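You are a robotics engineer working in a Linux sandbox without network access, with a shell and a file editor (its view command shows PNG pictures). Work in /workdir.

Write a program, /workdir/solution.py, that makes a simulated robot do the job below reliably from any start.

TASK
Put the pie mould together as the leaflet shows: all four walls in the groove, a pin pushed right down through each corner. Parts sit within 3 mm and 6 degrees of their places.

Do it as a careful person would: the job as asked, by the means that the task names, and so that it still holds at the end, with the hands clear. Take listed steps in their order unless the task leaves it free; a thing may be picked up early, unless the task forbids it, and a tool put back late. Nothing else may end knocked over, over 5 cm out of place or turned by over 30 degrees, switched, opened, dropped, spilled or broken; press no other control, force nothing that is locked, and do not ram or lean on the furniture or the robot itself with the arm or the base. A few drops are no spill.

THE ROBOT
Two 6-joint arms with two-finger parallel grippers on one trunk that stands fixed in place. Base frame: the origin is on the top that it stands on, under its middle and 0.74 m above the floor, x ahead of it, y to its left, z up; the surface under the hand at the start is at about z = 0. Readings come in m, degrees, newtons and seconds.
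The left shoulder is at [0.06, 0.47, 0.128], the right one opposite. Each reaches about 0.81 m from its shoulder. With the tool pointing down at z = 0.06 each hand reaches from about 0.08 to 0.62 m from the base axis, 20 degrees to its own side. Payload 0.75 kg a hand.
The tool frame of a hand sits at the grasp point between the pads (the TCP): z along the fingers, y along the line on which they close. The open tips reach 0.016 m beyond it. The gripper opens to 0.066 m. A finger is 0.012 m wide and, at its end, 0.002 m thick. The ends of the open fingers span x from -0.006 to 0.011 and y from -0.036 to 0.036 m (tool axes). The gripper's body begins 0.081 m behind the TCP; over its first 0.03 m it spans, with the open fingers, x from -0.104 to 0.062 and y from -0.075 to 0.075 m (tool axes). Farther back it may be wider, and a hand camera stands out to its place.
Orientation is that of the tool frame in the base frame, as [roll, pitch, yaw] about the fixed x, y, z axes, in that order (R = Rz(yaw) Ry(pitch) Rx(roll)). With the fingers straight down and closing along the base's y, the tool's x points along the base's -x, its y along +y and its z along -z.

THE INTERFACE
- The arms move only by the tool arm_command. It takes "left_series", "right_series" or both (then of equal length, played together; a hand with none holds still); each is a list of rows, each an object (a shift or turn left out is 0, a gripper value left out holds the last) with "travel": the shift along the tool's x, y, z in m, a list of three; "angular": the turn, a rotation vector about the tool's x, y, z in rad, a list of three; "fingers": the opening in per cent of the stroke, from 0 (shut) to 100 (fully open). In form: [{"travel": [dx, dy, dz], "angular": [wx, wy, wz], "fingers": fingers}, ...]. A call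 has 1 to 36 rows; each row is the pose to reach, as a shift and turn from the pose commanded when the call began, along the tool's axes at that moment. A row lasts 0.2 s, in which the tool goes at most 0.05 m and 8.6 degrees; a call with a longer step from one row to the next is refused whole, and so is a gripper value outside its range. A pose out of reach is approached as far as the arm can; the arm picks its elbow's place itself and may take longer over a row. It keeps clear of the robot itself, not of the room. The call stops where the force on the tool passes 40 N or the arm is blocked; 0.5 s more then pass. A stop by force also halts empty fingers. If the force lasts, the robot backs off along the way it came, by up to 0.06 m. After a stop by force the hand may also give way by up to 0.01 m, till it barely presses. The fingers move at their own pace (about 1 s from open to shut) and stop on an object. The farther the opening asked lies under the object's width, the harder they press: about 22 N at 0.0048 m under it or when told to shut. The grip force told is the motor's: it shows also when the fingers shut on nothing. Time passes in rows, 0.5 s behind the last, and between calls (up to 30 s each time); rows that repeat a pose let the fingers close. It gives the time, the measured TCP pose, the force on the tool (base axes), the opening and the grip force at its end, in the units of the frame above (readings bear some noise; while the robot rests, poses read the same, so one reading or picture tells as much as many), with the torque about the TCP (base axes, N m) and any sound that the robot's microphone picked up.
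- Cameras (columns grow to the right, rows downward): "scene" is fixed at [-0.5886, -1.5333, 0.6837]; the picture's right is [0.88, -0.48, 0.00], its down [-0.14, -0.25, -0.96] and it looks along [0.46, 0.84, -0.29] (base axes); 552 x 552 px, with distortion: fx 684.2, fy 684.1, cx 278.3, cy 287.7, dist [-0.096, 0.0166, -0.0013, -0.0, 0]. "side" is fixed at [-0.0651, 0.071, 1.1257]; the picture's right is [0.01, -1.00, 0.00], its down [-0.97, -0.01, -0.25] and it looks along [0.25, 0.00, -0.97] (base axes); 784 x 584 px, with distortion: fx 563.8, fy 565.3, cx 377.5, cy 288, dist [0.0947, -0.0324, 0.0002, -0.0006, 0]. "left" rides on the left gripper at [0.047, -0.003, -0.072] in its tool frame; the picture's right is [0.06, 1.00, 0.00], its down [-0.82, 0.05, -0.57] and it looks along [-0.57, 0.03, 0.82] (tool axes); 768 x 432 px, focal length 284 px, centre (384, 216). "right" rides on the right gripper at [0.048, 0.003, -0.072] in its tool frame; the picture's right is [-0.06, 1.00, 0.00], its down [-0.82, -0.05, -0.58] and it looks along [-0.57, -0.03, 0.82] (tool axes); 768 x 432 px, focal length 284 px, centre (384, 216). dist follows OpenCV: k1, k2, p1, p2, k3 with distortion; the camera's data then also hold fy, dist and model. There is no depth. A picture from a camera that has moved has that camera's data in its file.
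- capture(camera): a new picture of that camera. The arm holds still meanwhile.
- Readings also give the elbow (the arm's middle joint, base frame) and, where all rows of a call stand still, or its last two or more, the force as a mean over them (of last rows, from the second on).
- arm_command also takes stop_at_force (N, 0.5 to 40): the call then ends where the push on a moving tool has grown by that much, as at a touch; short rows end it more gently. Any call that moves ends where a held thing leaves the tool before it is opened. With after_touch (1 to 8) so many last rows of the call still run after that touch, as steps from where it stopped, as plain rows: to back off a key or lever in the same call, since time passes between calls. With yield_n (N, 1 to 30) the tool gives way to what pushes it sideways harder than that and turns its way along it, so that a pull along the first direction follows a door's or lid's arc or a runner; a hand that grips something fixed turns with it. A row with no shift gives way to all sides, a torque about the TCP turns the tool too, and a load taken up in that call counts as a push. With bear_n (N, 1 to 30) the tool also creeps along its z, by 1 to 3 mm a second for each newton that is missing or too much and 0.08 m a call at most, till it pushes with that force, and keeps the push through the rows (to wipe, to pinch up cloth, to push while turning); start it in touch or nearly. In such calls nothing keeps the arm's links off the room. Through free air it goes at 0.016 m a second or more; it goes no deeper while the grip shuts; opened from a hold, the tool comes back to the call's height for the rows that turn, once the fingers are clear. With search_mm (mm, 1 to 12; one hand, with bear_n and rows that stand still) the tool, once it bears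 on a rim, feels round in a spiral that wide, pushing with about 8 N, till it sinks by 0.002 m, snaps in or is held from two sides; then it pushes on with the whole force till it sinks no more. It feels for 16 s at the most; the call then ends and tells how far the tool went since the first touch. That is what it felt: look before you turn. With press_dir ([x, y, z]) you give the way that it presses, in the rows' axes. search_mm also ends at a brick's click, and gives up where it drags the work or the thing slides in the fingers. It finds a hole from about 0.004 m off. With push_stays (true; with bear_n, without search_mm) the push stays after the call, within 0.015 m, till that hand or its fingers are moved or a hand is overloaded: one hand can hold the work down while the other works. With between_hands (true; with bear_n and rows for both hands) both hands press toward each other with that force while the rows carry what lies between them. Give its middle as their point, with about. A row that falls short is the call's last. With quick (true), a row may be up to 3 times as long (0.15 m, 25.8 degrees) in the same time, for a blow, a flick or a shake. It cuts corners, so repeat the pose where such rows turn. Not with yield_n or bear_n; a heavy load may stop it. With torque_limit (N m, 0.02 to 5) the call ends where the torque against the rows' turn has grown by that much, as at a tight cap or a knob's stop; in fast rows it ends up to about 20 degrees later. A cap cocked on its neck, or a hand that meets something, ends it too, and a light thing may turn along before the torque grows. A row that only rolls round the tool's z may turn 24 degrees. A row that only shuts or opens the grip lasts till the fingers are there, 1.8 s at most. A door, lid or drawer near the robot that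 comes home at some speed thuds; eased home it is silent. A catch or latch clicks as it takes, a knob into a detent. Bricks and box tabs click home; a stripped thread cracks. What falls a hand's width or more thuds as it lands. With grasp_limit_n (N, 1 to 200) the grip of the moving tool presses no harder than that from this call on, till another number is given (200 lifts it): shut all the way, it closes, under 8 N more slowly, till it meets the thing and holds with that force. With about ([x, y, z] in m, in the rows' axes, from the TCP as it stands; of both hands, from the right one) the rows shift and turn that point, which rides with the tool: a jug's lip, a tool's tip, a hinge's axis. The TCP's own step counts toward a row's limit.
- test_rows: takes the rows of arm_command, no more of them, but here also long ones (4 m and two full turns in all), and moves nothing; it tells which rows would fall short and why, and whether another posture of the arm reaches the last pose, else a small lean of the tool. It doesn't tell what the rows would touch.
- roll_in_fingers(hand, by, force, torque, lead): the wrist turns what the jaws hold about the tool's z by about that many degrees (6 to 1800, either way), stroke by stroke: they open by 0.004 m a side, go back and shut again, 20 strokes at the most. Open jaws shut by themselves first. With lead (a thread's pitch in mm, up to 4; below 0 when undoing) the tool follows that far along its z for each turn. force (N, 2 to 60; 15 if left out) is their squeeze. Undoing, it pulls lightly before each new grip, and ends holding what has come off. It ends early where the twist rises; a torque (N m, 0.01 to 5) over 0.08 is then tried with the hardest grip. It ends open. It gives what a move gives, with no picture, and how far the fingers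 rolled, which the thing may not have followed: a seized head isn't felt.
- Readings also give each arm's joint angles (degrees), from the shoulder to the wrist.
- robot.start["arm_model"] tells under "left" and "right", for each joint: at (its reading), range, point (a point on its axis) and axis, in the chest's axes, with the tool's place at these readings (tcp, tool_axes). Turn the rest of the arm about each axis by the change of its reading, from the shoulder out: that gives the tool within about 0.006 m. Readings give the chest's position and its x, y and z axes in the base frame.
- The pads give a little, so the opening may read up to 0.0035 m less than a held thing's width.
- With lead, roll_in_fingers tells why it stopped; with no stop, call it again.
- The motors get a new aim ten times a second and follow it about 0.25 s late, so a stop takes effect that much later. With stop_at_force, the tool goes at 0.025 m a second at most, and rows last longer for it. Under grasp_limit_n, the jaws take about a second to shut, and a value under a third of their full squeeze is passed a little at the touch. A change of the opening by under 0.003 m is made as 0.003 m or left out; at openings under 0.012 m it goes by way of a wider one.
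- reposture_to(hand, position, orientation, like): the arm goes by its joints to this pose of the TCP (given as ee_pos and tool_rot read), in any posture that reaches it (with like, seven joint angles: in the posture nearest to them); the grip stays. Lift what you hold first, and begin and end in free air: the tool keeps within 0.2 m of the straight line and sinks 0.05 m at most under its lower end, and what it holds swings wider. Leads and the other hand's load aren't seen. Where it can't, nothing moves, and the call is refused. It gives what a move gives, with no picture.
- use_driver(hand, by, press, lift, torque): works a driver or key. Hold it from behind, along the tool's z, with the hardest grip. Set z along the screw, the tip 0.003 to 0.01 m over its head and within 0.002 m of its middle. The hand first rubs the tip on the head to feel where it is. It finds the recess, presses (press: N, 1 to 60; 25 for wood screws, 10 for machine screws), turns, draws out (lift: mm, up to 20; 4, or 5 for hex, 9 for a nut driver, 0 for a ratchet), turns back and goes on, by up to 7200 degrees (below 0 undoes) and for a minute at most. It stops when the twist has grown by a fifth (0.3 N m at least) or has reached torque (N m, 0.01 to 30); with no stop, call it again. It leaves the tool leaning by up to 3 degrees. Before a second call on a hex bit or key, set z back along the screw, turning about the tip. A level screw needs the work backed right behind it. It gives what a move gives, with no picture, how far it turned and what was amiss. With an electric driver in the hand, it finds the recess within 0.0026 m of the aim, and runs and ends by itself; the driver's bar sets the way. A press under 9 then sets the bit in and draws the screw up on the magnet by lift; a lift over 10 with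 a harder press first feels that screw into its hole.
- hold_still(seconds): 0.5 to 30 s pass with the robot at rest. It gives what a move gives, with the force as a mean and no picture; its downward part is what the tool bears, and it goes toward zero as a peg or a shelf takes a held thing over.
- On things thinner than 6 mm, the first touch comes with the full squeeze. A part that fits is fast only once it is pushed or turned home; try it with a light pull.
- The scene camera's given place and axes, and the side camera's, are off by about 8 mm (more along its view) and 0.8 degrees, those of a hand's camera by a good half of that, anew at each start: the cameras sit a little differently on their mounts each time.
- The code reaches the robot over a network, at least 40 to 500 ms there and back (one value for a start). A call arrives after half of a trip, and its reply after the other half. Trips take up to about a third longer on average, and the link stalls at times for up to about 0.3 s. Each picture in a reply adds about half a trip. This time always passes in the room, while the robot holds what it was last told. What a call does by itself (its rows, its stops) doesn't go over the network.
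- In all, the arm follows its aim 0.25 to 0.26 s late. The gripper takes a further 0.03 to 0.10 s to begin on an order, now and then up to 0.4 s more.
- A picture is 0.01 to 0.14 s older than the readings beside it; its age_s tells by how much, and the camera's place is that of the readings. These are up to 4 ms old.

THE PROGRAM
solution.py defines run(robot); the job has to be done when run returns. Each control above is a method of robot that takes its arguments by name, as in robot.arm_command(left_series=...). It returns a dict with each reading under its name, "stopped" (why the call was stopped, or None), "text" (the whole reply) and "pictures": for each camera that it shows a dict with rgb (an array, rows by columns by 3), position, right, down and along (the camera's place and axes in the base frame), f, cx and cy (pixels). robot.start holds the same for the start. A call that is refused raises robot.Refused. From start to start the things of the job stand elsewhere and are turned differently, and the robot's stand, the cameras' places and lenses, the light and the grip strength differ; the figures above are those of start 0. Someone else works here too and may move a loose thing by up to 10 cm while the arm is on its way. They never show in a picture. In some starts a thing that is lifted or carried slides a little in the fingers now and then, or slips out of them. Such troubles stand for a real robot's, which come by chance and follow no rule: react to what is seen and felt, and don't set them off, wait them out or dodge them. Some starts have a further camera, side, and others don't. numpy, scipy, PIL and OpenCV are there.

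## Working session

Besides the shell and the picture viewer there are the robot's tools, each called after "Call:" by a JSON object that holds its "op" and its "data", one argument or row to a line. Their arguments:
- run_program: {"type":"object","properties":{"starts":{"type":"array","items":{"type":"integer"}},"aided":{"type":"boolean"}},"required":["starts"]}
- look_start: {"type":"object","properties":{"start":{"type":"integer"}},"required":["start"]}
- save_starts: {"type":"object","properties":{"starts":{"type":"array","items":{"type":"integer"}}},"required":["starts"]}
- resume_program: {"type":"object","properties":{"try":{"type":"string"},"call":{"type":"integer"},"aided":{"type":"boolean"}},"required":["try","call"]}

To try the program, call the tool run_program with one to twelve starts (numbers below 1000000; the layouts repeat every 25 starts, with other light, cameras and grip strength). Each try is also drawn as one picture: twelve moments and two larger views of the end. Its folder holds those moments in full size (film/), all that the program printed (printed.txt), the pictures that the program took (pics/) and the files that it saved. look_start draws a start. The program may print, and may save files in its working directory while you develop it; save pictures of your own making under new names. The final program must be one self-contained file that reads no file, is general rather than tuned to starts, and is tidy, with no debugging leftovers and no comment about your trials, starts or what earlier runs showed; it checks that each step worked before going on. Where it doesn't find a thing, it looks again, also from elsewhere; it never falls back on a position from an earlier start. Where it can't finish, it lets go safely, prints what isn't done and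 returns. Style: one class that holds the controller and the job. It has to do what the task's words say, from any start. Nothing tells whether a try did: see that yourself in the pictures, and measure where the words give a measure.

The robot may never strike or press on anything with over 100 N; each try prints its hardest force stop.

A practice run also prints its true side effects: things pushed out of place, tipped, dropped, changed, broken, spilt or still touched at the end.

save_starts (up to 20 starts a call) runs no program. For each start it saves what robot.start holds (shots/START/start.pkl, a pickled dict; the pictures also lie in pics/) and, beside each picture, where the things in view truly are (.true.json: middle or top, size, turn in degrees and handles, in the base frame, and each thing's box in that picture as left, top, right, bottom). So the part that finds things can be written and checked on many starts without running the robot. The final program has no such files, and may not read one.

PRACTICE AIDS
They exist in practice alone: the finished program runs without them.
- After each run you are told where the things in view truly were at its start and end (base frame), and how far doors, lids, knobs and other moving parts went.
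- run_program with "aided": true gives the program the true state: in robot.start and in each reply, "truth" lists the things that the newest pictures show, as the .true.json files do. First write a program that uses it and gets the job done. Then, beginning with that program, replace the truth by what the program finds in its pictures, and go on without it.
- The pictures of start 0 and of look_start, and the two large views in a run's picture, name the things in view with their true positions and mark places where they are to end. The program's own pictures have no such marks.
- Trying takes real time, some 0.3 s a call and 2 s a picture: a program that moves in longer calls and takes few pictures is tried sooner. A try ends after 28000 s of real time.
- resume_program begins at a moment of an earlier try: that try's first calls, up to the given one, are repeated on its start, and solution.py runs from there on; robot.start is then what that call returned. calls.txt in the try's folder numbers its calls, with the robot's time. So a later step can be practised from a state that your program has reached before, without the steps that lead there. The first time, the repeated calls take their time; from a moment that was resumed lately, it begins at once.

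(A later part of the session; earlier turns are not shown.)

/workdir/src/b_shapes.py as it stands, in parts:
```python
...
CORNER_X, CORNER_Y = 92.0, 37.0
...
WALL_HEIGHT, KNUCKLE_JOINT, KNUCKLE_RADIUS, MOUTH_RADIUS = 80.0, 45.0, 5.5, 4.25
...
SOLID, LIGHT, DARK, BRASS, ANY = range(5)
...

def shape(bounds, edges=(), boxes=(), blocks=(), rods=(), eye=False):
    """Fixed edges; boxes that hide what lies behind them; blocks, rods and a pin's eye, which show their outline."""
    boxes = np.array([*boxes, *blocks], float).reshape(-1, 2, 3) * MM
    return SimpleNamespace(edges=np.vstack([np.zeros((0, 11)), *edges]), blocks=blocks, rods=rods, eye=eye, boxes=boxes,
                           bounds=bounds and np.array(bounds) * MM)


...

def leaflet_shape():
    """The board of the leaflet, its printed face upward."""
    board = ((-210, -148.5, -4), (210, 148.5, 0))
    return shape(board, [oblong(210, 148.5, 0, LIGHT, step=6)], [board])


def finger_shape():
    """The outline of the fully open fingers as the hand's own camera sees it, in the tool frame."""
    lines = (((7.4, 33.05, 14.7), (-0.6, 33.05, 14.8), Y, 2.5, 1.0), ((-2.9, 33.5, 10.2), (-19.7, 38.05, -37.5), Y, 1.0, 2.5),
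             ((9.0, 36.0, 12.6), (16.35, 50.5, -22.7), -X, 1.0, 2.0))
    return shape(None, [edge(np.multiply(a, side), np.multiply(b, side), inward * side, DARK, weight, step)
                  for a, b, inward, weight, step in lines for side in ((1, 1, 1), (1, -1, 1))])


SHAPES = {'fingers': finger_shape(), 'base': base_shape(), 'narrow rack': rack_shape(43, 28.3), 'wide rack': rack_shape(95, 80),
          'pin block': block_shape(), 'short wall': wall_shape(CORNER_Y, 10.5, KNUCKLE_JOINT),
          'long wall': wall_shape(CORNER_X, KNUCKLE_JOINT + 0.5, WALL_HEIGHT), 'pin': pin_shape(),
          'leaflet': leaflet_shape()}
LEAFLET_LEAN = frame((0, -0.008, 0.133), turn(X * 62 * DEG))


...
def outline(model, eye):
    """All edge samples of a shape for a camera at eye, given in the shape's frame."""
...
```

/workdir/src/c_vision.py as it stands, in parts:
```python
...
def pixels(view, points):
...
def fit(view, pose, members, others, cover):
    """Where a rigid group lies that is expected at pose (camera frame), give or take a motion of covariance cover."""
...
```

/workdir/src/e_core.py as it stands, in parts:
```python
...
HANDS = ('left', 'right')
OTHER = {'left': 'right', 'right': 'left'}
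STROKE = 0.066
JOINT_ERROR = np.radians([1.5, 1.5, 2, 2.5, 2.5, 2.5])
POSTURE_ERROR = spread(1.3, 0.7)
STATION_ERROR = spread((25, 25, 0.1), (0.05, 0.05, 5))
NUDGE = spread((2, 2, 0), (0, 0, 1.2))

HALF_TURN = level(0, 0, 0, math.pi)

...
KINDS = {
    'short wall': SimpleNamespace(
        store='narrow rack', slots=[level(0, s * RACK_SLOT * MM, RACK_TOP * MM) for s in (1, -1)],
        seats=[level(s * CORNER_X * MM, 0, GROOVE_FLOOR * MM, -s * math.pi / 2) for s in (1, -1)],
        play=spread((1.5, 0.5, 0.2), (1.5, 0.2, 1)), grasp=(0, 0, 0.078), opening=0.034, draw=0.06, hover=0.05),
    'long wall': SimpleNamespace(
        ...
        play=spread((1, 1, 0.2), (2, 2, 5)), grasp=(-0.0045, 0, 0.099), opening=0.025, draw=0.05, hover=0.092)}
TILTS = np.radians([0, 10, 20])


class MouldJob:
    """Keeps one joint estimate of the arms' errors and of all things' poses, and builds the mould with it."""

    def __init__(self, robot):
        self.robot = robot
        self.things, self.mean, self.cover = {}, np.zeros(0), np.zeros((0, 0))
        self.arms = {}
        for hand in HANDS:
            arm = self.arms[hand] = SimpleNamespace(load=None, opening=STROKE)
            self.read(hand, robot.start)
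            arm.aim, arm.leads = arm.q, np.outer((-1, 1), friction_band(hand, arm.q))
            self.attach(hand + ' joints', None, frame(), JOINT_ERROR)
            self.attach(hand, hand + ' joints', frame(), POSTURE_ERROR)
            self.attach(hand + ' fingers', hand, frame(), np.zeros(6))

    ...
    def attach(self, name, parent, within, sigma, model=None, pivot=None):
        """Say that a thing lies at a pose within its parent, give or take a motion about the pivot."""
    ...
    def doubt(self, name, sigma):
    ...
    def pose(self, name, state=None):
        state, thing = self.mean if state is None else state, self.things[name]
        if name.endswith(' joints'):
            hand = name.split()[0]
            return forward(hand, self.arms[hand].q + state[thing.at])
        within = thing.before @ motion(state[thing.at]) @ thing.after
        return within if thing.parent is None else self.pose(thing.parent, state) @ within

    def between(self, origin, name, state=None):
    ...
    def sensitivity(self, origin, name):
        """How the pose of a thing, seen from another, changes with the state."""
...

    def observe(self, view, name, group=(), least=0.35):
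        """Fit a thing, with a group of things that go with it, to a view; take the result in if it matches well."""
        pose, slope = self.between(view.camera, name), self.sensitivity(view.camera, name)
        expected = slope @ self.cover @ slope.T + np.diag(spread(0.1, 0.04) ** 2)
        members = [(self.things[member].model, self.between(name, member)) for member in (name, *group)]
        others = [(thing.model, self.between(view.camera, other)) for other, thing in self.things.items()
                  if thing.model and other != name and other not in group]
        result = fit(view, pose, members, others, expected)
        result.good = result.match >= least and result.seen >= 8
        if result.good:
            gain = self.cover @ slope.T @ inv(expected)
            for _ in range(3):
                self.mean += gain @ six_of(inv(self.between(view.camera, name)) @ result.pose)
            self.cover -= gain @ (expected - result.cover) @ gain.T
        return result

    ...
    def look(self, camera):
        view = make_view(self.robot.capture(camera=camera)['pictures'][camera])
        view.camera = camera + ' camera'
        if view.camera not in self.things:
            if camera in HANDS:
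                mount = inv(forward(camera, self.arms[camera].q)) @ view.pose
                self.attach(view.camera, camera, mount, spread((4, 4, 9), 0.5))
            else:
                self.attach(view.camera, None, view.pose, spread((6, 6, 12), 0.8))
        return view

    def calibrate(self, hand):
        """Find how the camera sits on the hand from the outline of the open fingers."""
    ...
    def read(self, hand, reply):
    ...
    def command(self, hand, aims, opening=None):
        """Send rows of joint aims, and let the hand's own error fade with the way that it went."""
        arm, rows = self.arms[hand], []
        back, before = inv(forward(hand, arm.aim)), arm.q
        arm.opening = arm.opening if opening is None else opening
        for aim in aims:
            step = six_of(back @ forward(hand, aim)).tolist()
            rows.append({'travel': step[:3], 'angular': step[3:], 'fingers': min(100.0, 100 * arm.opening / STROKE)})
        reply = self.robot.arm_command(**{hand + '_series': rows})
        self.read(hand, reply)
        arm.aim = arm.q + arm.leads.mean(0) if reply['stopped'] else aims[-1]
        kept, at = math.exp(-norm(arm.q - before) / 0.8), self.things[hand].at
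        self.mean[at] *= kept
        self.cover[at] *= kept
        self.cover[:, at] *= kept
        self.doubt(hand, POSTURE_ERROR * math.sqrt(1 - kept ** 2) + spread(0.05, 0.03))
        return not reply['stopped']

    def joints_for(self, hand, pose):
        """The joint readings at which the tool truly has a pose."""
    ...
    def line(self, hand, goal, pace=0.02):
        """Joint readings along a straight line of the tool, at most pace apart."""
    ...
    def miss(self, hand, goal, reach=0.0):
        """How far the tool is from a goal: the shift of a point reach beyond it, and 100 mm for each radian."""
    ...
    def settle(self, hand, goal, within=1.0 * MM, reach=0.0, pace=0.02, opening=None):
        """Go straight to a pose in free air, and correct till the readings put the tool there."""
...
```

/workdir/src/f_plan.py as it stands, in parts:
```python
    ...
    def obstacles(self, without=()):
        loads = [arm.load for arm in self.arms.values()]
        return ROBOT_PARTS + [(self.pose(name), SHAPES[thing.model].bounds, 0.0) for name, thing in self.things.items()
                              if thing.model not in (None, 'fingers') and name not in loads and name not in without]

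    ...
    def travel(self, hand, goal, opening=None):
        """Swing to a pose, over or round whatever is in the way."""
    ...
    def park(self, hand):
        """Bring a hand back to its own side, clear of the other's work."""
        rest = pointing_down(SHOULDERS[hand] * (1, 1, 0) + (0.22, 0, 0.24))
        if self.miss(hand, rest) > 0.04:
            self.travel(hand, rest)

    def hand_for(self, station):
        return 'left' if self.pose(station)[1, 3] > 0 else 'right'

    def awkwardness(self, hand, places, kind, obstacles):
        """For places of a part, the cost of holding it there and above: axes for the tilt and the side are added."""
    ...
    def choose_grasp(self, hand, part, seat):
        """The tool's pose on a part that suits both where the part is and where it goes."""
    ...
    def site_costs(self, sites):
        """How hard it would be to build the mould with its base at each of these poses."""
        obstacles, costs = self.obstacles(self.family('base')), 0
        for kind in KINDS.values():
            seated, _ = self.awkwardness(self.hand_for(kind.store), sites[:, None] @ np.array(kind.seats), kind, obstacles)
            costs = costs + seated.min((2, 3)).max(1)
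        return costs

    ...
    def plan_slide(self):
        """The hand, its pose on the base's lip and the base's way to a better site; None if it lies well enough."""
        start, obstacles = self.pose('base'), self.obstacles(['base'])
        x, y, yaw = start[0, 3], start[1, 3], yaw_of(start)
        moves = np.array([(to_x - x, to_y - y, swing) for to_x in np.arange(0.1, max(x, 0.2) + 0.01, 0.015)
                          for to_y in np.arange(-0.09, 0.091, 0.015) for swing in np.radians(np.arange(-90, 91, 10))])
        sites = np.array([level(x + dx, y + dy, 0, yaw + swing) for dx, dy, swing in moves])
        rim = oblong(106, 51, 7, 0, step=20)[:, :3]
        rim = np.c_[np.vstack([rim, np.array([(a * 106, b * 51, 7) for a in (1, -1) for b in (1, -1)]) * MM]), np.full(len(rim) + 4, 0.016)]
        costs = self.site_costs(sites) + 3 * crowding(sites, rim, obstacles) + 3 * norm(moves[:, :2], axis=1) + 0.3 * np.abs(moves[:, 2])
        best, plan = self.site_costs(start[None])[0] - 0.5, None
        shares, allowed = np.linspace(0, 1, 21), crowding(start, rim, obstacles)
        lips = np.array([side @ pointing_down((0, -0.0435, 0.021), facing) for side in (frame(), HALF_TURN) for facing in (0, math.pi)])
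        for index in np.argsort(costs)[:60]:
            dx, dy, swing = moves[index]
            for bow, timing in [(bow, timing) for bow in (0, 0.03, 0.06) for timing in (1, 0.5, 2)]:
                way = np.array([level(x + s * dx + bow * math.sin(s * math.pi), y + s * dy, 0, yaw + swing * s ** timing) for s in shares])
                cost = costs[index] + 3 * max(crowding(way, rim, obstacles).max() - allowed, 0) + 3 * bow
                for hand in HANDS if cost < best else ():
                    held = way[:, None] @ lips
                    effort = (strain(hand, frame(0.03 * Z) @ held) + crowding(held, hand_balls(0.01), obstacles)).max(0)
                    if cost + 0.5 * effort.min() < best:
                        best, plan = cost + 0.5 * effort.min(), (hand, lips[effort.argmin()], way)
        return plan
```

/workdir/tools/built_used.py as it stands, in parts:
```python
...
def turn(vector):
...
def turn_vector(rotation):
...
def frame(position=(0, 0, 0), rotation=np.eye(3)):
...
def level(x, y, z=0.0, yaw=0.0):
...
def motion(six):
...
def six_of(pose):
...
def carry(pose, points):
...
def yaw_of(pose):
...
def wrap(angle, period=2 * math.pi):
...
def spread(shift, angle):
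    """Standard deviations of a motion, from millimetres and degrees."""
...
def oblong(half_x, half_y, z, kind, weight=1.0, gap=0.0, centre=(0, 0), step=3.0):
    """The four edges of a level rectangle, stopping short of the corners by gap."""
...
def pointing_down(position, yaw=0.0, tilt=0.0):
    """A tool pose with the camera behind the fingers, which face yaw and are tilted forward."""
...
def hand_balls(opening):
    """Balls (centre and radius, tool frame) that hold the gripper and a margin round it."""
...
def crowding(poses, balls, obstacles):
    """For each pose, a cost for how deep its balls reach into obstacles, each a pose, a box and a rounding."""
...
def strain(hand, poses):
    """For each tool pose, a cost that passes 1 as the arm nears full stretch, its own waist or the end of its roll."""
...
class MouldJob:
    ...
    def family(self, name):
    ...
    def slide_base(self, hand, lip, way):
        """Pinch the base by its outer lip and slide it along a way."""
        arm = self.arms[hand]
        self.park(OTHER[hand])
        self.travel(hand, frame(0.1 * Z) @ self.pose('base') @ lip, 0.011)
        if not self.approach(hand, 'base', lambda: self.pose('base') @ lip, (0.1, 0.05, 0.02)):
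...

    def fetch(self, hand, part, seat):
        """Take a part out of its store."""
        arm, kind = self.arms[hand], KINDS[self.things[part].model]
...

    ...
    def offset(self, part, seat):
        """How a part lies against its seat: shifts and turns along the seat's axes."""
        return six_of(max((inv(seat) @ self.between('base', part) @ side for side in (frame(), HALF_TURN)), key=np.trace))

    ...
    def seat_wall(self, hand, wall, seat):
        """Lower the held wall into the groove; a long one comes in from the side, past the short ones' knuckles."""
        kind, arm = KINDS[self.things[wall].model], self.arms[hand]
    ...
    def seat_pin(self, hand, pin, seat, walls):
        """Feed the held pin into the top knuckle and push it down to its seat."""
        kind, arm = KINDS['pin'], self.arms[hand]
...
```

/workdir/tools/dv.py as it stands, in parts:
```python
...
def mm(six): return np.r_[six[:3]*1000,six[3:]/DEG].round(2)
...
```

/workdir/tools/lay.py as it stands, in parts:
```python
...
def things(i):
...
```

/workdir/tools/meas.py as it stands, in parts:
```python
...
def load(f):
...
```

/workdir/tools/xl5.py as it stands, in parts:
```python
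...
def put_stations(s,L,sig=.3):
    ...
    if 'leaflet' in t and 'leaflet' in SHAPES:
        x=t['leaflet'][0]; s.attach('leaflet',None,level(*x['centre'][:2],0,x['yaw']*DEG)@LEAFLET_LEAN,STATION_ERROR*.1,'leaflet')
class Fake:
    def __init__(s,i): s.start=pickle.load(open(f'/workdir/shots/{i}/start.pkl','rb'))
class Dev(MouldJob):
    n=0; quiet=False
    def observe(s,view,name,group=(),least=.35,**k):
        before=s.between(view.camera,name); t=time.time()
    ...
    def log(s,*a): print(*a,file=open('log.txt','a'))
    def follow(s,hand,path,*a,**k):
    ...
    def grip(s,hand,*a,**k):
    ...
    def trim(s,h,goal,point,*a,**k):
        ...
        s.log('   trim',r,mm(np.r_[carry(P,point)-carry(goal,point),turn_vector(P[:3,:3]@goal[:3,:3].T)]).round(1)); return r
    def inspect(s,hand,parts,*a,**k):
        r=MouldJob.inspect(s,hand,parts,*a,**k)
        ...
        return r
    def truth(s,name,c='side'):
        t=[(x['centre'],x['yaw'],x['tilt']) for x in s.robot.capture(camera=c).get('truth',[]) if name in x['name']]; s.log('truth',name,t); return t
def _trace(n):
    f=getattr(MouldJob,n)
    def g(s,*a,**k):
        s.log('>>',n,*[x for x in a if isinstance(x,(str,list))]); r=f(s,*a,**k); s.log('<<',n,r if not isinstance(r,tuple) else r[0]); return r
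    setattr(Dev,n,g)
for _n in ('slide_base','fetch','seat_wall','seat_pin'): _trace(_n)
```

```bash
cd /workdir; cat >> src/c_vision.py <<'E'


# ---------------------------------------------------------------- searching the table

def colour_map(view, wooden):
    """From -1 to 1: how much each pixel looks like wood (or else like steel or paper) rather than the red table."""
    logs = np.log(cv2.blur(view.image, (3, 3)) + 8)
    thing = np.clip((logs[..., 1] - logs[..., 0] + 0.5) / 0.12, -1, 1)
    yellow = np.clip((logs[..., 0] - logs[..., 2] - 0.42) / 0.12, -1, 1)
    return np.minimum(thing, 0.45 + 0.55 * (yellow if wooden else -yellow)) * (1 - view.blocked)


def likely_places(view, camera, model, within, xs, ys, yaws, count):
    """The level poses, best first with their scores, at which a shape's colour fills its outline and ends there."""
    (_, _, low), (half_x, half_y, high) = SHAPES[model].bounds
    z = max((low + high) / 2, high - 0.02)
    inside = np.array([(a * (half_x - 0.01), b * (half_y - 0.01), z) for a in np.linspace(-1, 1, 7) for b in (-1, -0.33, 0.33, 1)])
    ring = oblong(half_x / MM + 16, half_y / MM + 16, z / MM, 0, step=(half_x + half_y) / MM / 7)[:, :3]
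    points = carry(within, np.vstack([inside, ring]))
    weights = np.r_[np.full(len(inside), 0.55 / len(inside)), np.full(len(ring), -0.45 / len(ring))]
    colours, back = colour_map(view, model not in ('base', 'leaflet')), inv(camera)
    cells = np.array([(x, y, 0) for x in xs for y in ys])
    centres, scores = carry(back, cells).astype(np.float32), []
    for yaw in yaws:
        uv = pixels(view, centres[:, None] + (points @ (back[:3, :3] @ turn(Z * yaw)).T).astype(np.float32)).astype(np.float32)
        scores.append(cv2.remap(colours, uv[..., 0], uv[..., 1], cv2.INTER_NEAREST) @ weights)
    scores, places = np.array(scores), []
    for _ in range(count):
        i, j = np.unravel_index(scores.argmax(), scores.shape)
        places.append((level(*cells[j], yaws[i]), scores[i, j]))
        scores[np.ix_(np.abs(wrap(yaws - yaws[i], math.pi)) < 25 * DEG, norm(cells - cells[j], axis=1) < 0.03)] = -1
    return places
E
cat > src/g_find.py <<'E'

    # ------------------------------------------------------------ finding things

    def contents(self, station):
        """The shapes that make up a station, with their poses in it; a store not seen before is taken to be full."""
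        if station in self.things:
            return [(self.things[name].model, self.between(station, name)) for name in self.family(station)]
        return [(station, frame())] + [(model, slot) for model, kind in KINDS.items() if kind.store == station for slot in kind.slots]

    def search(self, view, station, xs, ys):
        """The best fit of a station to a view anywhere on a grid, with its place on the table; None if nothing is like it."""
        camera, slope = self.pose(view.camera), self.sensitivity(view.camera, None)
        known = [name for name in STATIONS if name in self.things and name != station]
        others = [(model, self.between(view.camera, name) @ within) for name in known for model, within in self.contents(name)]
        others += [(self.things[arm.load].model, self.between(view.camera, arm.load)) for arm in self.arms.values() if arm.load]
        results = []
        for place, score in likely_places(view, camera, station, frame(), xs, ys, np.radians(np.arange(0, 180, 7.5)), 4):
            if score > 0.3:
                ray = inv(place)[:3] @ camera[:, 3]
                height = np.r_[0, 0, 1, place[1, 3], -place[0, 3], 0] @ slope
                depth = np.r_[ray / ray[2], 0, 0, 0] * math.sqrt(height @ self.cover @ height)
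                tilt = math.sqrt(np.trace(slope[3:5] @ self.cover @ slope[3:5].T) / 2) / DEG
                cover = np.diag(spread((8, 8, 0.5), (tilt, tilt, 5)) ** 2) + np.outer(depth, depth)
                result = fit(view, inv(camera) @ place, self.contents(station), others, cover)
                seen = camera @ result.pose
                foot = camera[:3, 3] + (seen - camera)[:3, 3] * camera[2, 3] / (camera - seen)[2, 3]
                result.place, result.colour = level(*foot[:2], 0, yaw_of(seen)), score
                results.append(result)
        return results
E
python - <<'E'
p='/workdir/src/e_core.py'; s=open(p).read()
s=s.replace('''        state, thing = self.mean if state is None else state, self.things[name]
''','''        if name is None:
            return frame()
        state, thing = self.mean if state is None else state, self.things[name]
''').replace('''        within = thing.before @ motion(state[thing.at]) @ thing.after
        return within if thing.parent is None else self.pose(thing.parent, state) @ within
''','''        return self.pose(thing.parent, state) @ thing.before @ motion(state[thing.at]) @ thing.after
''').replace("STROKE = 0.066\n","STATIONS = ('base', 'wide rack', 'pin block', 'narrow rack')\nSTROKE = 0.066\n")
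open(p,'w').write(s)
E
cd tools; cat > t12.py <<'E'
from xl5 import *
class Replay:
    def __init__(s,i): s.start=Fake(i%25).start
    def capture(s,camera): return {'pictures':{camera:s.p}}
R=[]
for d in sorted(glob.glob('/workdir/runs/019_*'))[int(sys.argv[1])::2]:
    L=int(d.split('start')[1])%25; tr=MouldJob(Fake(L)); put_stations(tr,L)
    for c,tag,p,truth,q in pickle.load(open(d+'/survey.pkl','rb')):
        if tag=='park': continue
        rb=Replay(L); rb.p=p; s=MouldJob(rb)
        if q is not None: s.arms[c].q=q; s.calibrate(c)
        v=s.look(c)
        for st in STATIONS:
            t=time.time()
            for k,r in enumerate(s.search(v,st,np.arange(-.08,.42,.01),np.arange(-.5,.5,.01))):
                e=inv(tr.pose(st))@r.place; ok=norm(e[:2,3])<(.03 if c=='side' else .06) and abs(wrap(yaw_of(e),math.pi))<10*DEG
                R.append((L,c,tag,st,k,ok,r.colour,r.match,r.seen,r.score,norm(e[:2,3]),time.time()-t))
        pl,sc=likely_places(v,s.pose(v.camera),'leaflet',LEAFLET_LEAN,np.arange(.3,.6,.01),np.arange(-.35,.35,.01),np.radians(np.arange(-130,-49,4)),1)[0]
        print(L,c,tag,f'leaf {sc:.2f}',mm(six_of(inv(tr.pose('leaflet')@inv(LEAFLET_LEAN))@pl))[[0,1,5]].round() if 'leaflet' in tr.things else 'none',end=' | ')
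    print()
pickle.dump(R,open(f'/tmp/R{sys.argv[1]}.pkl','wb'))
E
(OMP_NUM_THREADS=1 python t12.py 0 > /tmp/a0 & OMP_NUM_THREADS=1 python t12.py 1 > /tmp/a1; wait); cat /tmp/a0 /tmp/a1 | tr -s ' ' | sed 's/leaf//g;s/right/r/g;s/left/l/g;s/\. / /g;s/\.\]/]/g'
```

```text
3 side side  0.16 none | 3 l 0  0.21 none | 3 l 1  0.45 none | 3 l 2  0.43 none | 3 r 0  0.13 none | 3 r 1  0.24 none | 3 r 2  0.16 none | 
9 side side  0.69 [ 5 -24 0] | 9 l 0  0.41 [-222 -12 -16] | 9 l 1  0.51 [ 7 -34 0] | 9 l 2  0.53 [-12 -38 0] | 9 r 0  0.41 [121 102 52] | 9 r 1  0.51 [-63 -39 0] | 9 r 2  0.53 [-12 -38 4] | 
11 side side  0.73 [19 -8 2] | 11 l 0  0.48 [ -0 -19 -2] | 11 l 1  0.52 [ 0 -29 -2] | 11 l 2  0.41 [ 70 -17 -2] | 11 r 0  0.36 [157 47 -34] | 11 r 1  0.49 [47 53 -2] | 11 r 2  0.44 [18 42 -2] | 
15 side side  0.89 [ 1 -8 -1] | 15 l 0  0.40 [-175 215 -17] | 15 l 1  0.60 [ -9 -18 -1] | 15 l 2  0.58 [ 1 -8 -1] | 15 r 0  0.41 [114 180 31] | 15 r 1  0.59 [ 41 -29 -1] | 15 r 2  0.56 [ 21 -18 -1] | 
18 side side  0.16 none | 18 l 0  0.23 none | 18 l 1  0.46 none | 18 l 2  0.45 none | 18 r 0  0.18 none | 18 r 1  0.13 none | 18 r 2  0.10 none | 
22 side side  0.61 none | 22 l 0  0.37 none | 22 l 1  0.55 none | 22 l 2  0.57 none | 22 r 0  0.42 none | 22 r 1  0.47 none | 22 r 2  0.49 none | 
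6 side side  0.18 none | 6 l 0  0.33 none | 6 l 1  0.44 none | 6 l 2  0.42 none | 6 r 0  0.15 none | 6 r 1  0.14 none | 6 r 2  0.15 none | 
10 side side  0.69 [ 3 -13 1] | 10 l 0  0.42 [-191 74 -15] | 10 l 1  0.53 [-10 -38 -3] | 10 l 2  0.56 [ -4 -25 -3] | 10 r 0  0.39 [ 74 30 -15] | 10 r 1  0.40 [70 8 1] | 10 r 2  0.42 [16 12 1] | 
13 side side  0.68 [ 1 -11 -1] | 13 l 0  0.41 [-78 60 39] | 13 l 1  0.56 [ 1 -11 3] | 13 l 2  0.63 [ 1 -11 3] | 13 r 0  0.43 [-10 -31 3] | 13 r 1  0.56 [-10 -41 3] | 13 r 2  0.63 [-10 -31 3] | 
17 side side  0.21 none | 17 l 0  0.24 none | 17 l 1  0.46 none | 17 l 2  0.45 none | 17 r 0  0.17 none | 17 r 1  0.16 none | 17 r 2  0.18 none | 
20 side side  0.70 [-11 -9 -2] | 20 l 0  0.47 [ 20 -28 2] | 20 l 1  0.54 [ 31 -48 -2] | 20 l 2  0.38 [ 50 -37 -6] | 20 r 0  0.36 [196 98 14] | 20 r 1  0.38 [78 24 -6] | 20 r 2  0.43 [58 23 -2] | 
23 side side  0.84 [ -3 -11 1] | 23 l 0  0.39 [-115 186 -43] | 23 l 1  0.54 [-12 -39 1] | 23 l 2  0.55 [-22 -36 1] | 23 r 0  0.41 [203 35 21] | 23 r 1  0.51 [-82 -26 -3] | 23 r 2  0.57 [-44 -39 1] | 
```

```bash
cd /workdir/tools; cat > t13.py <<'E'
import pickle,numpy as np,collections
np.set_printoptions(precision=2,suppress=True,linewidth=200)
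R=pickle.load(open('/tmp/R0.pkl','rb'))+pickle.load(open('/tmp/R1.pkl','rb'))
for st in ('base','wide rack','pin block','narrow rack'):
  for side in (1,0):
    print(st,'side' if side else 'hand')
    G=collections.defaultdict(list)
    for r in R:
        if r[3]==st and (r[1]=='side')==side: G[r[:3]].append(r)
    best=[max(g,key=lambda r:r[9]) for g in G.values()]
    for ok in (1,0):
        a=np.array([r[6:10] for r in best if r[5]==ok]); 
        if len(a): print('  ','ok ' if ok else 'bad',len(a),*np.percentile(a,[0,25,50,100] if ok else [50,75,100],axis=0).T)
    print('   layouts w/o good',sorted({r[0] for r in R}-{r[0] for r in best if r[5] and r[7]>.42 and r[8]>40}),'time',np.mean([r[-1] for r in best]).round(1))
E
python t13.py
```

```text
base side
   ok  11 [0.49 0.88 0.96 1.  ] [0.64 0.69 0.71 0.73] [147.9  205.47 214.89 267.91] [ 68.36  90.63  94.85 111.21]
   bad 1 [0.56 0.56 0.56] [0.28 0.28 0.28] [143.5 143.5 143.5] [3.09 3.09 3.09]
   layouts w/o good [13] time 1.1
base hand
   ok  64 [0.43 0.74 0.83 1.  ] [0.58 0.67 0.7  0.79] [ 76.32 155.07 186.48 308.05] [ 29.72  68.89  80.96 140.15]
   bad 8 [0.64 0.74 0.85] [0.66 0.69 0.75] [143.05 181.35 236.2 ] [52.5  68.46 81.43]
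   layouts w/o good [] time 1.0
wide rack side
   ok  12 [0.86 0.93 0.96 0.98] [0.54 0.55 0.63 0.73] [207.17 291.59 316.79 369.98] [ 54.83  85.37 133.38 163.19]
   layouts w/o good [] time 1.1
wide rack hand
   ok  32 [0.34 0.56 0.67 0.96] [0.44 0.57 0.62 0.79] [ 69.15 144.99 274.24 443.2 ] [ 15.84  37.28 100.04 224.2 ]
   bad 40 [0.46 0.52 0.91] [0.31 0.48 0.64] [193.29 289.16 465.98] [ 5.5  32.63 55.17]
   layouts w/o good [] time 1.2
pin block side
   ok  12 [0.81 0.91 0.95 1.  ] [0.38 0.45 0.46 0.53] [168.41 201.81 214.67 258.14] [25.97 37.14 42.15 55.06]
   layouts w/o good [20] time 1.3
pin block hand
   ok  29 [0.47 0.6  0.72 0.99] [0.13 0.38 0.43 0.5 ] [ 63.02 156.37 205.05 336.53] [-13.83  11.84  32.06  72.61]
   bad 43 [0.53 0.62 0.8 ] [0.21 0.32 0.56] [179.05 245.62 335.45] [-13.89   2.81  33.22]
   layouts w/o good [11, 23] time 1.4
narrow rack side
   ok  11 [0.89 0.96 0.98 1.  ] [0.5  0.54 0.55 0.61] [143.17 159.62 169.08 213.98] [35.67 41.91 45.51 64.56]
   bad 1 [0.76 0.76 0.76] [0.51 0.51 0.51] [206.78 206.78 206.78] [51.83 51.83 51.83]
   layouts w/o good [10] time 1.1
narrow rack hand
   ok  41 [0.58 0.83 0.92 1.  ] [0.4  0.55 0.61 0.77] [ 54.97 155.6  201.75 303.63] [  2.21  38.    70.39 154.04]
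   bad 31 [0.7  0.76 0.8 ] [0.41 0.48 0.66] [194.66 255.86 282.57] [29.79 44.92 68.27]
   layouts w/o good [] time 1.1
```

```bash
cd /workdir; python - <<'E'
p='/workdir/src/b_shapes.py'; s=open(p).read()
a=s.index("def leaflet_shape"); b=s.index("def finger_shape")
s=s[:a]+'''def leaflet_shape():
    """The leaning board of the leaflet, over the middle of its footprint."""
    lean, rim = frame((0, -0.008, 0.133), turn(X * 62 * DEG)), oblong(210, 148.5, 0, LIGHT, step=6)
    rim[:, :9] = np.c_[carry(lean, rim[:, :3]), rim[:, 3:6] @ lean[:3, :3].T, rim[:, 6:9] @ lean[:3, :3].T]
    return shape(((-210, -148.5, -4), (210, 148.5, 0)), [rim], lean=lean)


'''+s[b:]
s=s.replace("\nLEAFLET_LEAN = frame((0, -0.008, 0.133), turn(X * 62 * DEG))","")
s=s.replace('''rods=(), eye=False):
    """Fixed edges; boxes that hide what lies behind them; blocks, rods and a pin's eye, which show their outline."""''','''rods=(), eye=False, lean=frame()):
    """A box round it all; fixed edges; boxes that hide things; blocks, rods and a pin's eye, which show their outline."""''')
s=s.replace("bounds=bounds and np.array(bounds) * MM)","bounds=bounds and np.array(bounds) * MM, lean=lean)")
open(p,'w').write(s)
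p='/workdir/src/c_vision.py'; s=open(p).read()
s=s.replace("def likely_places(view, camera, model, within, xs, ys, yaws, count):","def likely_places(view, camera, model, xs, ys, yaws, count):").replace("carry(within, np.vstack([inside, ring]))","carry(SHAPES[model].lean, np.vstack([inside, ring]))")
open(p,'w').write(s)
p='/workdir/src/e_core.py'; s=open(p).read()
s=s.replace("        self.arms = {}\n","        self.arms, self.hands, self.seated = {}, {}, {}\n")
s=s.replace('''        return not reply['stopped']
''','''        if arm.load and arm.width < HELD_WIDTH[0]:
            raise RuntimeError(f'{arm.load} has slipped out of the fingers')
        return not reply['stopped']
''').replace("STROKE = 0.066\n","STROKE, HELD_WIDTH = 0.066, (0.0012, 0.006)\n")
s=s.replace("def observe(self, view, name, group=(), least=0.35):","def observe(self, view, name, group=(), least=0.33):")
open(p,'w').write(s)
p='/workdir/src/f_plan.py'; s=open(p).read()
s=s.replace('''        return ROBOT_PARTS + [(self.pose(name), SHAPES[thing.model].bounds, 0.0) for name, thing in self.things.items()
''','''        return ROBOT_PARTS + [(self.pose(name) @ SHAPES[thing.model].lean, SHAPES[thing.model].bounds, 0.0)
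                              for name, thing in self.things.items()
''')
s=s.replace('''    def hand_for(self, station):
        return 'left' if self.pose(station)[1, 3] > 0 else 'right'

''','').replace('''        for kind in KINDS.values():
            seated, _ = self.awkwardness(self.hand_for(kind.store),''','''        for model, kind in KINDS.items():
            seated, _ = self.awkwardness(self.hands[model],''')
s=s.replace("        rest = pointing_down(SHOULDERS[hand] * (1, 1, 0) + (0.22, 0, 0.24))\n        if self.miss(hand, rest) > 0.04:\n            self.travel(hand, rest)","        if self.miss(hand, RESTS[hand]) > 0.06:\n            self.travel(hand, RESTS[hand])")
s=s.replace("start, obstacles = self.pose('base'), self.obstacles(['base'])\n","start, obstacles = self.pose('base'), self.obstacles(self.family('base'))\n        best, plan = self.site_costs(start[None])[0] - 0.5, None\n        if best < 0.5:\n            return None\n").replace("        best, plan = self.site_costs(start[None])[0] - 0.5, None\n        shares,","        shares,")
s=s.replace("for hand in HANDS if cost < best else ():","for hand in [hand for hand in HANDS if cost < best and not self.arms[hand].load]:")
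open(p,'w').write(s)
p='/workdir/src/e_core.py'; s=open(p).read()
s=s.replace("TILTS = np.radians([0, 10, 20])\n",'''TILTS = np.radians([0, 10, 20])

SIDES = {'left': 1, 'right': -1}
RESTS = {hand: pointing_down((0.28, side * 0.47, 0.3)) for hand, side in SIDES.items()}
LOOKOUTS = [(hand, pointing_down((x, side * y, z), -side * yaw * DEG))
            for x, y, z, yaw in ((0.15, 0.33, 0.34, 80), (0.17, 0.17, 0.32, 75), (0.24, 0.28, 0.33, 25), (0.13, 0.3, 0.3, 125))
            for hand, side in SIDES.items()]
''')
open(p,'w').write(s)
p='/workdir/tools/xl5.py'; s=open(p).read()
s=s.replace("@LEAFLET_LEAN,STATION_ERROR*.1,'leaflet')",",STATION_ERROR*.1,'leaflet')\n    s.hands={m:'left' if s.pose(k.store)[1,3]>0 else 'right' for m,k in KINDS.items()}")
open(p,'w').write(s)
E
cat > src/g_find.py <<'E'

    # ------------------------------------------------------------ finding things

    def contents(self, station):
        """The shapes that make up a station, with their poses in it; a store not seen before is taken to be full."""
        if station in self.things:
            return [(self.things[name].model, self.between(station, name)) for name in self.family(station)]
        return [(station, frame())] + [(model, slot) for model, kind in KINDS.items() if kind.store == station for slot in kind.slots]

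    def search(self, view, station, known, xs, ys, yaws=np.radians(np.arange(0, 180, 7.5))):
        """The best fit of a station to a view, anywhere on a grid that the known stations leave free; or None."""
        camera, slope = self.pose(view.camera), self.sensitivity(view.camera, None)
        others = [(model, self.between(view.camera, name) @ within) for name in known for model, within in self.contents(name)]
        others += [(self.things[arm.load].model, self.between(view.camera, arm.load)) for arm in self.arms.values() if arm.load]
        tilt = math.sqrt(np.trace(slope[3:5] @ self.cover @ slope[3:5].T) / 2) / DEG
        results = []
        for place, colour in likely_places(view, camera, station, xs, ys, yaws, 4):
            if colour > 0.35 and all(norm((self.pose(name) - place)[:2, 3]) > 0.07 for name in known):
                ray = inv(place)[:3] @ camera[:, 3]
                height = np.r_[0, 0, 1, place[1, 3], -place[0, 3], 0] @ slope
                depth = np.r_[ray / ray[2], 0, 0, 0] * math.sqrt(height @ self.cover @ height)
                cover = np.diag(spread((10, 10, 0.5), (tilt, tilt, 5)) ** 2) + np.outer(depth, depth)
                result = fit(view, inv(camera) @ place, self.contents(station), others, cover)
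                seen = camera @ result.pose
                foot = camera[:3, 3] + (seen - camera)[:3, 3] * camera[2, 3] / (camera - seen)[2, 3]
                result.place, result.merit = level(*foot[:2], 0, yaw_of(seen)), colour + result.match
                results += [result] if result.match > 0.33 and result.seen > 40 else []
        return max(results, key=lambda result: result.merit, default=None)

    def put_on_table(self, station, place):
        """Enter a station at a place, the same way round as before, or for the first time with all its parts."""
        if station in self.things:
            place = max((place, place @ HALF_TURN), key=lambda pose: np.trace(pose[:2, :2].T @ self.pose(station)[:2, :2]))
        parts = [] if station in self.things else self.contents(station)[1:]
        self.attach(station, None, place, STATION_ERROR, station)
        for number, (model, slot) in enumerate(parts):
            self.attach(f'{model} {number + 1}', station, slot, KINDS[model].play, model)

    def views(self):
        """Views of the table: from the side camera, where there is one, and then from ever more lookouts of the hands."""
        if 'side' in self.robot.start['pictures']:
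            yield self.look('side')
        for hand, lookout in LOOKOUTS:
            self.park(OTHER[hand])
            self.travel(hand, lookout, None if self.arms[hand].load else STROKE)
            yield self.look(hand)

    def find(self, stations, cameras=()):
        """Look until these stations are found and these cameras have been used; be less choosy with each view."""
        missing, unused, best = list(stations), {camera + ' camera' for camera in cameras}, {}
        for hand in HANDS:
            self.park(hand)
        for count, view in enumerate(self.views()):
            known = [name for name in STATIONS if name in self.things and name not in missing]
            for name in known:
                self.observe(view, name, self.family(name)[1:], 0.45)
            found = {name: self.search(view, name, known, np.arange(-0.1, 0.44, 0.01), np.arange(-0.5, 0.5, 0.01)) for name in missing}
            for name in sorted(filter(found.get, found), key=lambda name: -found[name].merit):
                place = found[name].place
                if found[name].merit > 1.3 - 0.05 * count and all(norm((self.pose(other) - place)[:2, 3]) > 0.07 for other in known):
                    self.put_on_table(name, place)
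                    if self.observe(view, name, self.family(name)[1:]).good:
                        missing.remove(name)
                        known.append(name)
            leaflet = self.search(view, 'leaflet', [], np.arange(0.3, 0.6, 0.01), np.arange(-0.35, 0.35, 0.01),
                                  np.radians(np.arange(-130, -49, 4))) if cameras else None
            if leaflet and leaflet.merit > best.get('leaflet', 0.9):
                best['leaflet'] = leaflet.merit
                self.attach('leaflet', None, leaflet.place, np.zeros(6), 'leaflet')
            unused.discard(view.camera)
            if not missing and not unused:
                return
        raise RuntimeError('not found: ' + ', '.join(missing))

    def locate(self, view, station):
        """Observe a station on arriving over it. It may have been moved meanwhile: then find it anew and start over."""
        before, group = self.pose(station), self.family(station)[1:]
        steps = np.arange(-0.12, 0.125, 0.008)
        found = self.search(view, station, [name for name in STATIONS if name != station], before[0, 3] + steps, before[1, 3] + steps)
        self.doubt(station, NUDGE)
        if self.observe(view, station, group, max(0.33, found.match - 0.08 if found else 0)).good:
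            return
        if found and found.merit > 1.1:
            self.put_on_table(station, found.place)
            if self.observe(view, station, group).good:
                if norm((self.pose(station) - before)[:2, 3]) < 0.015:
                    return
                raise RuntimeError(f'the {station} has been moved')
        self.mislaid.add(station)
        raise RuntimeError(f'the {station} is not where it was')
E
cat > src/h_job.py <<'E'

    # ------------------------------------------------------------ handling parts

    def kind(self, part):
        return KINDS[self.things[part].model]

    def rise(self, hand, height, pace=0.008):
        self.follow(hand, self.line(hand, frame(height * Z) @ self.pose(hand), pace), free=False)

    def inspect(self, hand, station, parts=(), first=False):
        """Look at a station, which may have been nudged, and at some parts; tell which of those were recognised."""
        view = self.look(hand)
        if first:
            self.locate(view, station)
        else:
            self.doubt(station, NUDGE * 0.6)
            self.observe(view, station, self.family(station)[1:] if station != 'base' else ())
        return {part for part in parts if self.observe(view, part, least=0.3).good}

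    def approach(self, hand, station, goal, heights, parts=(), opening=None):
        """Come down over a goal, a function of the estimate, looking again at each height; tell which parts were seen."""
        self.park(OTHER[hand])
        self.travel(hand, frame(heights[0] * Z) @ goal(), opening)
        seen = self.inspect(hand, station, parts, first=True)
        for height in heights[1:]:
            self.settle(hand, frame(height * Z) @ goal(), 2.5 * MM, pace=0.008)
            seen |= self.inspect(hand, station, parts)
        return seen

    def take_hold(self, hand, part, grasp):
        """Shut the fingers on a part, which then lies flat between them."""
        arm, kind = self.arms[hand], self.kind(part)
        self.grip(hand, 0, 6)
        if not HELD_WIDTH[0] < arm.width < HELD_WIDTH[1]:
            raise RuntimeError(f'the fingers missed {part}')
        within = self.between(hand, part)
        rotation = turn(Y * turn_vector(within[:3, :3] @ grasp[:3, :3])[1]) @ grasp[:3, :3].T
        centre = carry(within, kind.grasp) * (1, 0, 1)
        self.attach(part, hand, frame(centre - rotation @ kind.grasp, rotation), spread((1.5, 0.6, 1.5), (1, 2, 1)), pivot=frame())
        self.doubt(hand, spread(0.5, 0.3))
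        arm.load = part

    def fetch(self, hand, part, seat):
        """Take a part out of its store."""
        kind, grasp = self.kind(part), self.choose_grasp(hand, part, seat)
        self.approach(hand, kind.store, lambda: self.pose(part) @ grasp, (0.085, 0.035, 0.002), [part], kind.opening)
        self.trim(hand, self.pose(part) @ grasp, 0 * Z)
        self.take_hold(hand, part, grasp)
        self.doubt(kind.store, NUDGE)
        self.rise(hand, kind.draw, 0.005)
        self.observe(self.look(hand), part, least=0.3)
        self.rise(hand, 0.105 - kind.draw, 0.015)

    def goal_for(self, hand, place):
        """The tool's pose that puts what it holds at a place, the handier way round."""
        goals = np.array([place @ side @ self.between(self.arms[hand].load, hand) for side in (frame(), HALF_TURN)])
        return goals[(strain(hand, goals) + crowding(goals, hand_balls(0), self.obstacles())).argmin()]

    def offset(self, part, seat):
        """How a part lies against its seat: shifts and turns along the seat's axes."""
        return six_of(max((inv(seat) @ self.between('base', part) @ side for side in (frame(), HALF_TURN)), key=np.trace))

    def lower(self, hand, goal):
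        """Go down into contact; the arm gives, and what it touches may shift."""
        self.follow(hand, self.line(hand, goal, 0.0025), free=False)
        self.doubt(hand, spread(0.5, 0.3))
        self.doubt(self.arms[hand].load, spread(0.5, 0.6))

    def aim(self, hand, goal):
        """Bring the foot of the held part exactly over its place at a goal."""
        self.trim(hand, goal, self.between(hand, self.arms[hand].load)[:3, 3])

    def put_back(self, hand):
        """Return the held part to a free slot of its store."""
        arm = self.arms[hand]
        part, kind = arm.load, self.kind(arm.load)
        taken = [self.between(kind.store, other) for other in self.family(kind.store)[1:]]
        slot = next(slot for slot in kind.slots if all(norm((slot - other)[:2, 3]) > 0.02 for other in taken))

        def goal():
            return self.goal_for(hand, self.pose(kind.store) @ slot)

        self.approach(hand, kind.store, goal, (0.115, 0.07, 0.038), [part])
        self.aim(hand, frame(0.038 * Z) @ goal())
        self.lower(hand, goal())
        self.attach(part, kind.store, slot, kind.play)
        arm.load = None
        self.grip(hand, kind.opening)
        self.rise(hand, 0.05)

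    # ------------------------------------------------------------ the steps of the job

    def slide_base(self, hand, lip, way):
        """Pinch the base by its outer lip and slide it along a way."""
        self.approach(hand, 'base', lambda: self.pose('base') @ lip, (0.1, 0.05, 0.018), opening=0.011)
        goal = self.pose('base') @ lip
        self.trim(hand, frame(0.018 * Z) @ goal, 0.012 * Z)
        self.follow(hand, self.line(hand, goal, 0.003), free=False)
        self.grip(hand, 0)
        if not 0.003 < self.arms[hand].width < 0.009:
            raise RuntimeError('the fingers missed the lip of the base')
        held = self.between('base', hand)
        self.follow(hand, [self.joints_for(hand, pose @ held) for pose in way[1:]], free=False)
        now = self.pose(hand) @ inv(held)
        self.attach('base', None, level(now[0, 3], now[1, 3], 0, yaw_of(now)), STATION_ERROR * 0.3)
        self.grip(hand, 0.011)
        self.rise(hand, 0.1)
        self.inspect(hand, 'base', first=True)

    def seat_wall(self, hand, wall, seat):
        """Lower the held wall into the groove; a long one comes in from the side, past the short ones' knuckles."""
        kind = self.kind(wall)
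        aside = 0.009 if kind is KINDS['long wall'] else 0.0

        def goal(out, up):
            return self.goal_for(hand, self.pose('base') @ seat @ frame((0, out, up)))

        self.doubt(wall, SLIDE)
        self.approach(hand, 'base', lambda: goal(aside, 0), (kind.hover, (kind.hover + 0.02) / 2, 0.02), [wall])
        if aside:
            self.aim(hand, goal(aside, 0.02))
            self.follow(hand, self.line(hand, goal(0, 0.018), 0.0015))
            self.inspect(hand, 'base', [wall])
        self.aim(hand, goal(0, 0.018))
        self.lower(hand, goal(0, -0.002))
        self.leave_upright(hand, wall, seat)

    def leave_upright(self, hand, wall, seat):
        """Bring a wall that is held in the groove upright, and let go in two stages so that it stays so."""
        for attempt in range(3):
            self.inspect(hand, 'base', [wall])
            error = self.offset(wall, seat)
            if error[2] > 4 * MM:
                raise RuntimeError(f'{wall} does not go down into the groove')
            if abs(error[3]) < 0.6 * DEG or attempt == 2:
                break
            foot = self.pose('base') @ seat @ frame(error[:3])
            self.lower(hand, foot @ frame(rotation=turn(-X * error[3])) @ inv(foot) @ self.pose(hand))
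        self.arms[hand].load, self.seated[wall] = None, seat
        self.stand(wall, error[0])
        self.grip(hand, 0.006)
        self.grip(hand, 0.02)
        self.rise(hand, 0.05)

    def stand(self, wall, along):
        """Enter a wall as standing in the groove, where it is free to lean."""
        self.attach(wall, 'base', self.seated[wall] @ frame(along * X), spread((1.2, 0.3, 0.15), (3.5, 0.15, 0.2)))

    def walls_at(self, seat):
        """The short and the long wall that meet at a corner."""
        return [min((wall for wall in self.seated if self.things[wall].model == model),
                    key=lambda wall: norm((self.seated[wall] - seat)[:2, 3])) for model in ('short wall', 'long wall')]

    def loose_walls(self):
        pinned = {wall for part, seat in self.seated.items() if self.things[part].model == 'pin' for wall in self.walls_at(seat)}
        return [part for part in self.seated if self.things[part].model != 'pin' and part not in pinned]

    def oversee(self, hand, parts):
        """Look along the whole mould from above, from both ends if need be; tell which parts were recognised."""
        lookouts = np.array([self.pose('base') @ side @ pointing_down((-0.075, 0, 0.19)) for side in (frame(), HALF_TURN)])
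        costs, seen = strain(hand, lookouts) + crowding(lookouts, hand_balls(STROKE), self.obstacles()), set()
        self.park(OTHER[hand])
        for index in np.argsort(costs):
            if seen != set(parts) and costs[index] < costs.min() + 3:
                self.travel(hand, lookouts[index], STROKE)
                seen |= self.inspect(hand, 'base', [part for part in parts if part not in seen], first=True)
        return seen

    def straighten_walls(self, hand):
        """Stand up any wall that has tipped in the groove, first those that lean inward and block the others."""
        for _ in range(5):
            walls = self.loose_walls()
            for wall in walls:
                self.stand(wall, self.offset(wall, self.seated[wall])[0])
            seen = self.oversee(OTHER[hand] if self.arms[hand].load else hand, walls)
            leans = {wall: self.offset(wall, self.seated[wall])[3] for wall in seen}
            tipped = [wall for wall in seen if abs(leans[wall]) > 3 * DEG]
            if not tipped:
                return
            self.straighten(max(tipped, key=leans.get))

    def straighten(self, wall):
        kind, hand, seat = self.kind(wall), self.hands[self.things[wall].model], self.seated[wall]
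        if self.arms[hand].load:
            self.put_back(hand)
        costs, holds = self.awkwardness(hand, self.pose('base') @ seat, kind, self.obstacles(self.loose_walls()))
        grasp = holds[np.unravel_index(costs.argmin(), costs.shape)]

        def goal():
            return self.pose('base') @ seat @ grasp

        self.approach(hand, 'base', goal, (0.05, 0.002), [wall], 0.044)
        self.trim(hand, goal(), 0 * Z)
        self.stand(wall, self.offset(wall, seat)[0])
        self.take_hold(hand, wall, grasp)
        self.leave_upright(hand, wall, seat)

    def seat_pin(self, hand, pin, seat):
        """Feed the held pin into the top knuckle and push it down to its seat."""
        arm, (_, wall) = self.arms[hand], self.walls_at(seat)

        def goal(up, share=1.0):
            ends = carry(self.between('base', wall), [(s * CORNER_X * MM, 0, WALL_HEIGHT * MM) for s in (1, -1)])
            mouth = min(ends - seat[:3, 3], key=norm)
            return self.goal_for(hand, self.pose('base') @ frame(mouth * (share, share, 0) + up * Z) @ seat)

        self.doubt(pin, SLIDE)
        self.doubt(wall, spread(0.3, (1, 0, 0)))
        self.approach(hand, 'base', lambda: goal(0), (0.095, 0.084), [wall, pin])
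        self.aim(hand, goal(0.084))
        for up, share in ((0.066, 0.5), (0.03, 0), (-0.003, 0)):
            self.lower(hand, goal(up, share))
            self.inspect(hand, 'base', [pin])
            if self.offset(pin, seat)[2] > up + 7 * MM:
                raise RuntimeError(f'{pin} does not go down')
        self.attach(pin, 'base', seat, spread((1, 1, 3), (1, 1, 3)))
        arm.load, self.seated[pin] = None, seat
        self.grip(hand, 0.016)
        self.rise(hand, 0.04)
        self.inspect(hand, 'base', [pin])

    def back_off(self):
        """After a setback, take the hands straight up out of the work, with whatever they still hold."""
        for hand, arm in self.arms.items():
            if arm.load and arm.width < HELD_WIDTH[0]:
                part, arm.load = arm.load, None
                self.lost(hand, part)
            if not arm.load and arm.opening < 0.01:
                self.grip(hand, 0.02)
            height = self.pose(hand)[2, 3]
            clear = self.kind(arm.load).grasp[2] + 0.1 if arm.load else 0.15
            if height < clear:
                self.rise(hand, clear - height)

    def lost(self, hand, part):
        raise SystemExit('lost ' + part)

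    def install(self, model, seat):
        """Put the next part of a kind into a seat, starting over after each setback."""
        hand, kind = self.hands[model], KINDS[model]
        for _ in range(7):
            try:
                if self.mislaid:
                    self.find(self.mislaid)
                    self.mislaid.clear()
                for _ in range(2 if len(self.seated) <= 2 else 0):
                    plan = self.plan_slide()
                    if plan:
                        self.slide_base(*plan)
                if model != 'short wall' and self.loose_walls():
                    self.straighten_walls(hand)
                if not self.arms[hand].load:
                    self.fetch(hand, self.family(kind.store)[1], seat)
                return (self.seat_pin if model == 'pin' else self.seat_wall)(hand, self.arms[hand].load, seat)
            except (RuntimeError, self.robot.Refused) as setback:
                print(f'Setback: {setback}.')
                self.back_off()
        raise RuntimeError(f'a {model} could not be put in')

    def build(self):
        for hand in HANDS:
            self.follow(hand, self.line(hand, RESTS[hand]))
            self.calibrate(hand)
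        self.find(STATIONS, HANDS)
        self.hands = {model: 'left' if self.pose(kind.store)[1, 3] > 0 else 'right' for model, kind in KINDS.items()}
        for model, kind in KINDS.items():
            for seat in kind.seats:
                self.install(model, seat)

    def run(self):
        try:
            self.build()
            print('The mould is together.')
        except (RuntimeError, self.robot.Refused) as failure:
            print(f'Not finished: {failure}.')
        for hand in HANDS:
            self.park(hand)


def run(robot):
    MouldJob(robot).run()
E
python - <<'E'
p='/workdir/src/e_core.py'; s=open(p).read()
s=s.replace("self.arms, self.hands, self.seated = {}, {}, {}","self.arms, self.hands, self.seated, self.mislaid = {}, {}, {}, set()")
s=s.replace("NUDGE = spread((2, 2, 0), (0, 0, 1.2))\n","NUDGE = spread((2, 2, 0), (0, 0, 1.2))\nSLIDE = spread((2, 0.3, 2), (0.5, 2, 0.5))\n")
open(p,'w').write(s)
p='/workdir/src/f_plan.py'; s=open(p).read()
s=s.replace("plan = cost + 0.5 * effort.min(), (hand, lips[effort.argmin()], way)","plan = cost + 0.5 * effort.min(), (hand, lips[effort.argmin()], way)").replace("np.linspace(0, 1, 21), crowding","np.linspace(0, 1, 37), crowding")
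open(p,'w').write(s)
p='/workdir/tools/xl5.py'; s=open(p).read()
a=s.index("    def inspect(s"); b=s.index("    def truth")
s=s[:a]+'''    def inspect(s,hand,station,parts=(),*a,**k):
        r=MouldJob.inspect(s,hand,station,parts,*a,**k)
        for p in parts if station=='base' else ():
            s.log('REL',p,min((mm(s.offset(p,seat)).round(1) for seat in KINDS[s.things[p].model].seats),key=lambda e:norm(e[:2])))
        return r
    def search(s,view,station,*a,**k):
        r=MouldJob.search(s,view,station,*a,**k)
        s.log('  search',view.camera[0],station,r and f'merit {r.merit:.2f} m {r.match:.2f} n {r.seen:.0f} at {(r.place[:2,3]*1000).round()} {yaw_of(r.place)/DEG:.0f}'); return r
    def back_off(s):
        s.log('!! SETBACK',sys.exc_info()[1]); s.truth(''); return MouldJob.back_off(s)
'''+s[b:]
s=s.replace("for _n in ('slide_base','fetch','seat_wall','seat_pin'): _trace(_n)","for _n in ('slide_base','fetch','seat_wall','seat_pin','straighten','put_back','oversee','find'): _trace(_n)")
s=s.replace("r=f(s,*a,**k); s.log('<<',n,r if not isinstance(r,tuple) else r[0]); return r","r=f(s,*a,**k)\n        if n in ('seat_wall','straighten','oversee'): s.tilts()\n        return r")
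s=s.replace("def _trace(n):",'''    def tilts(s):
        if 'truth' in s.robot.start:
            b=s.pose('base')[:2,3]
            s.log('TILTS',[(x['name'][:5],x['centre'],x['tilt']) for x in s.robot.capture(camera='side').get('truth',[]) if 'wall' in x['name'] and norm(x['centre'][:2]-b)<.12])
def _trace(n):''').replace("least=.35,**k","least=.33,**k")
s=s.replace("s.log('truth',name,t); return t","s.log('truth',name,t); return t").replace("t=[(x['centre'],x['yaw'],x['tilt']) for x in s.robot.capture(camera=c).get('truth',[]) if name in x['name']]","t=[(x['name'][:5],x['centre'],x['yaw'],x['tilt']) for x in s.robot.capture(camera=c).get('truth',[]) if name in x['name']] if 'truth' in s.robot.start else None")
open(p,'w').write(s)
E
cat > solution.py <<'E'
import sys; sys.path.insert(0,'/workdir/tools')
from xl5 import *
def run(robot):
    s=Dev(robot)
    try: s.run()
    except SystemExit as e: print('EXIT',e); s.truth('','scene')
    s.truth('')
E
```

```text
(no output)
```

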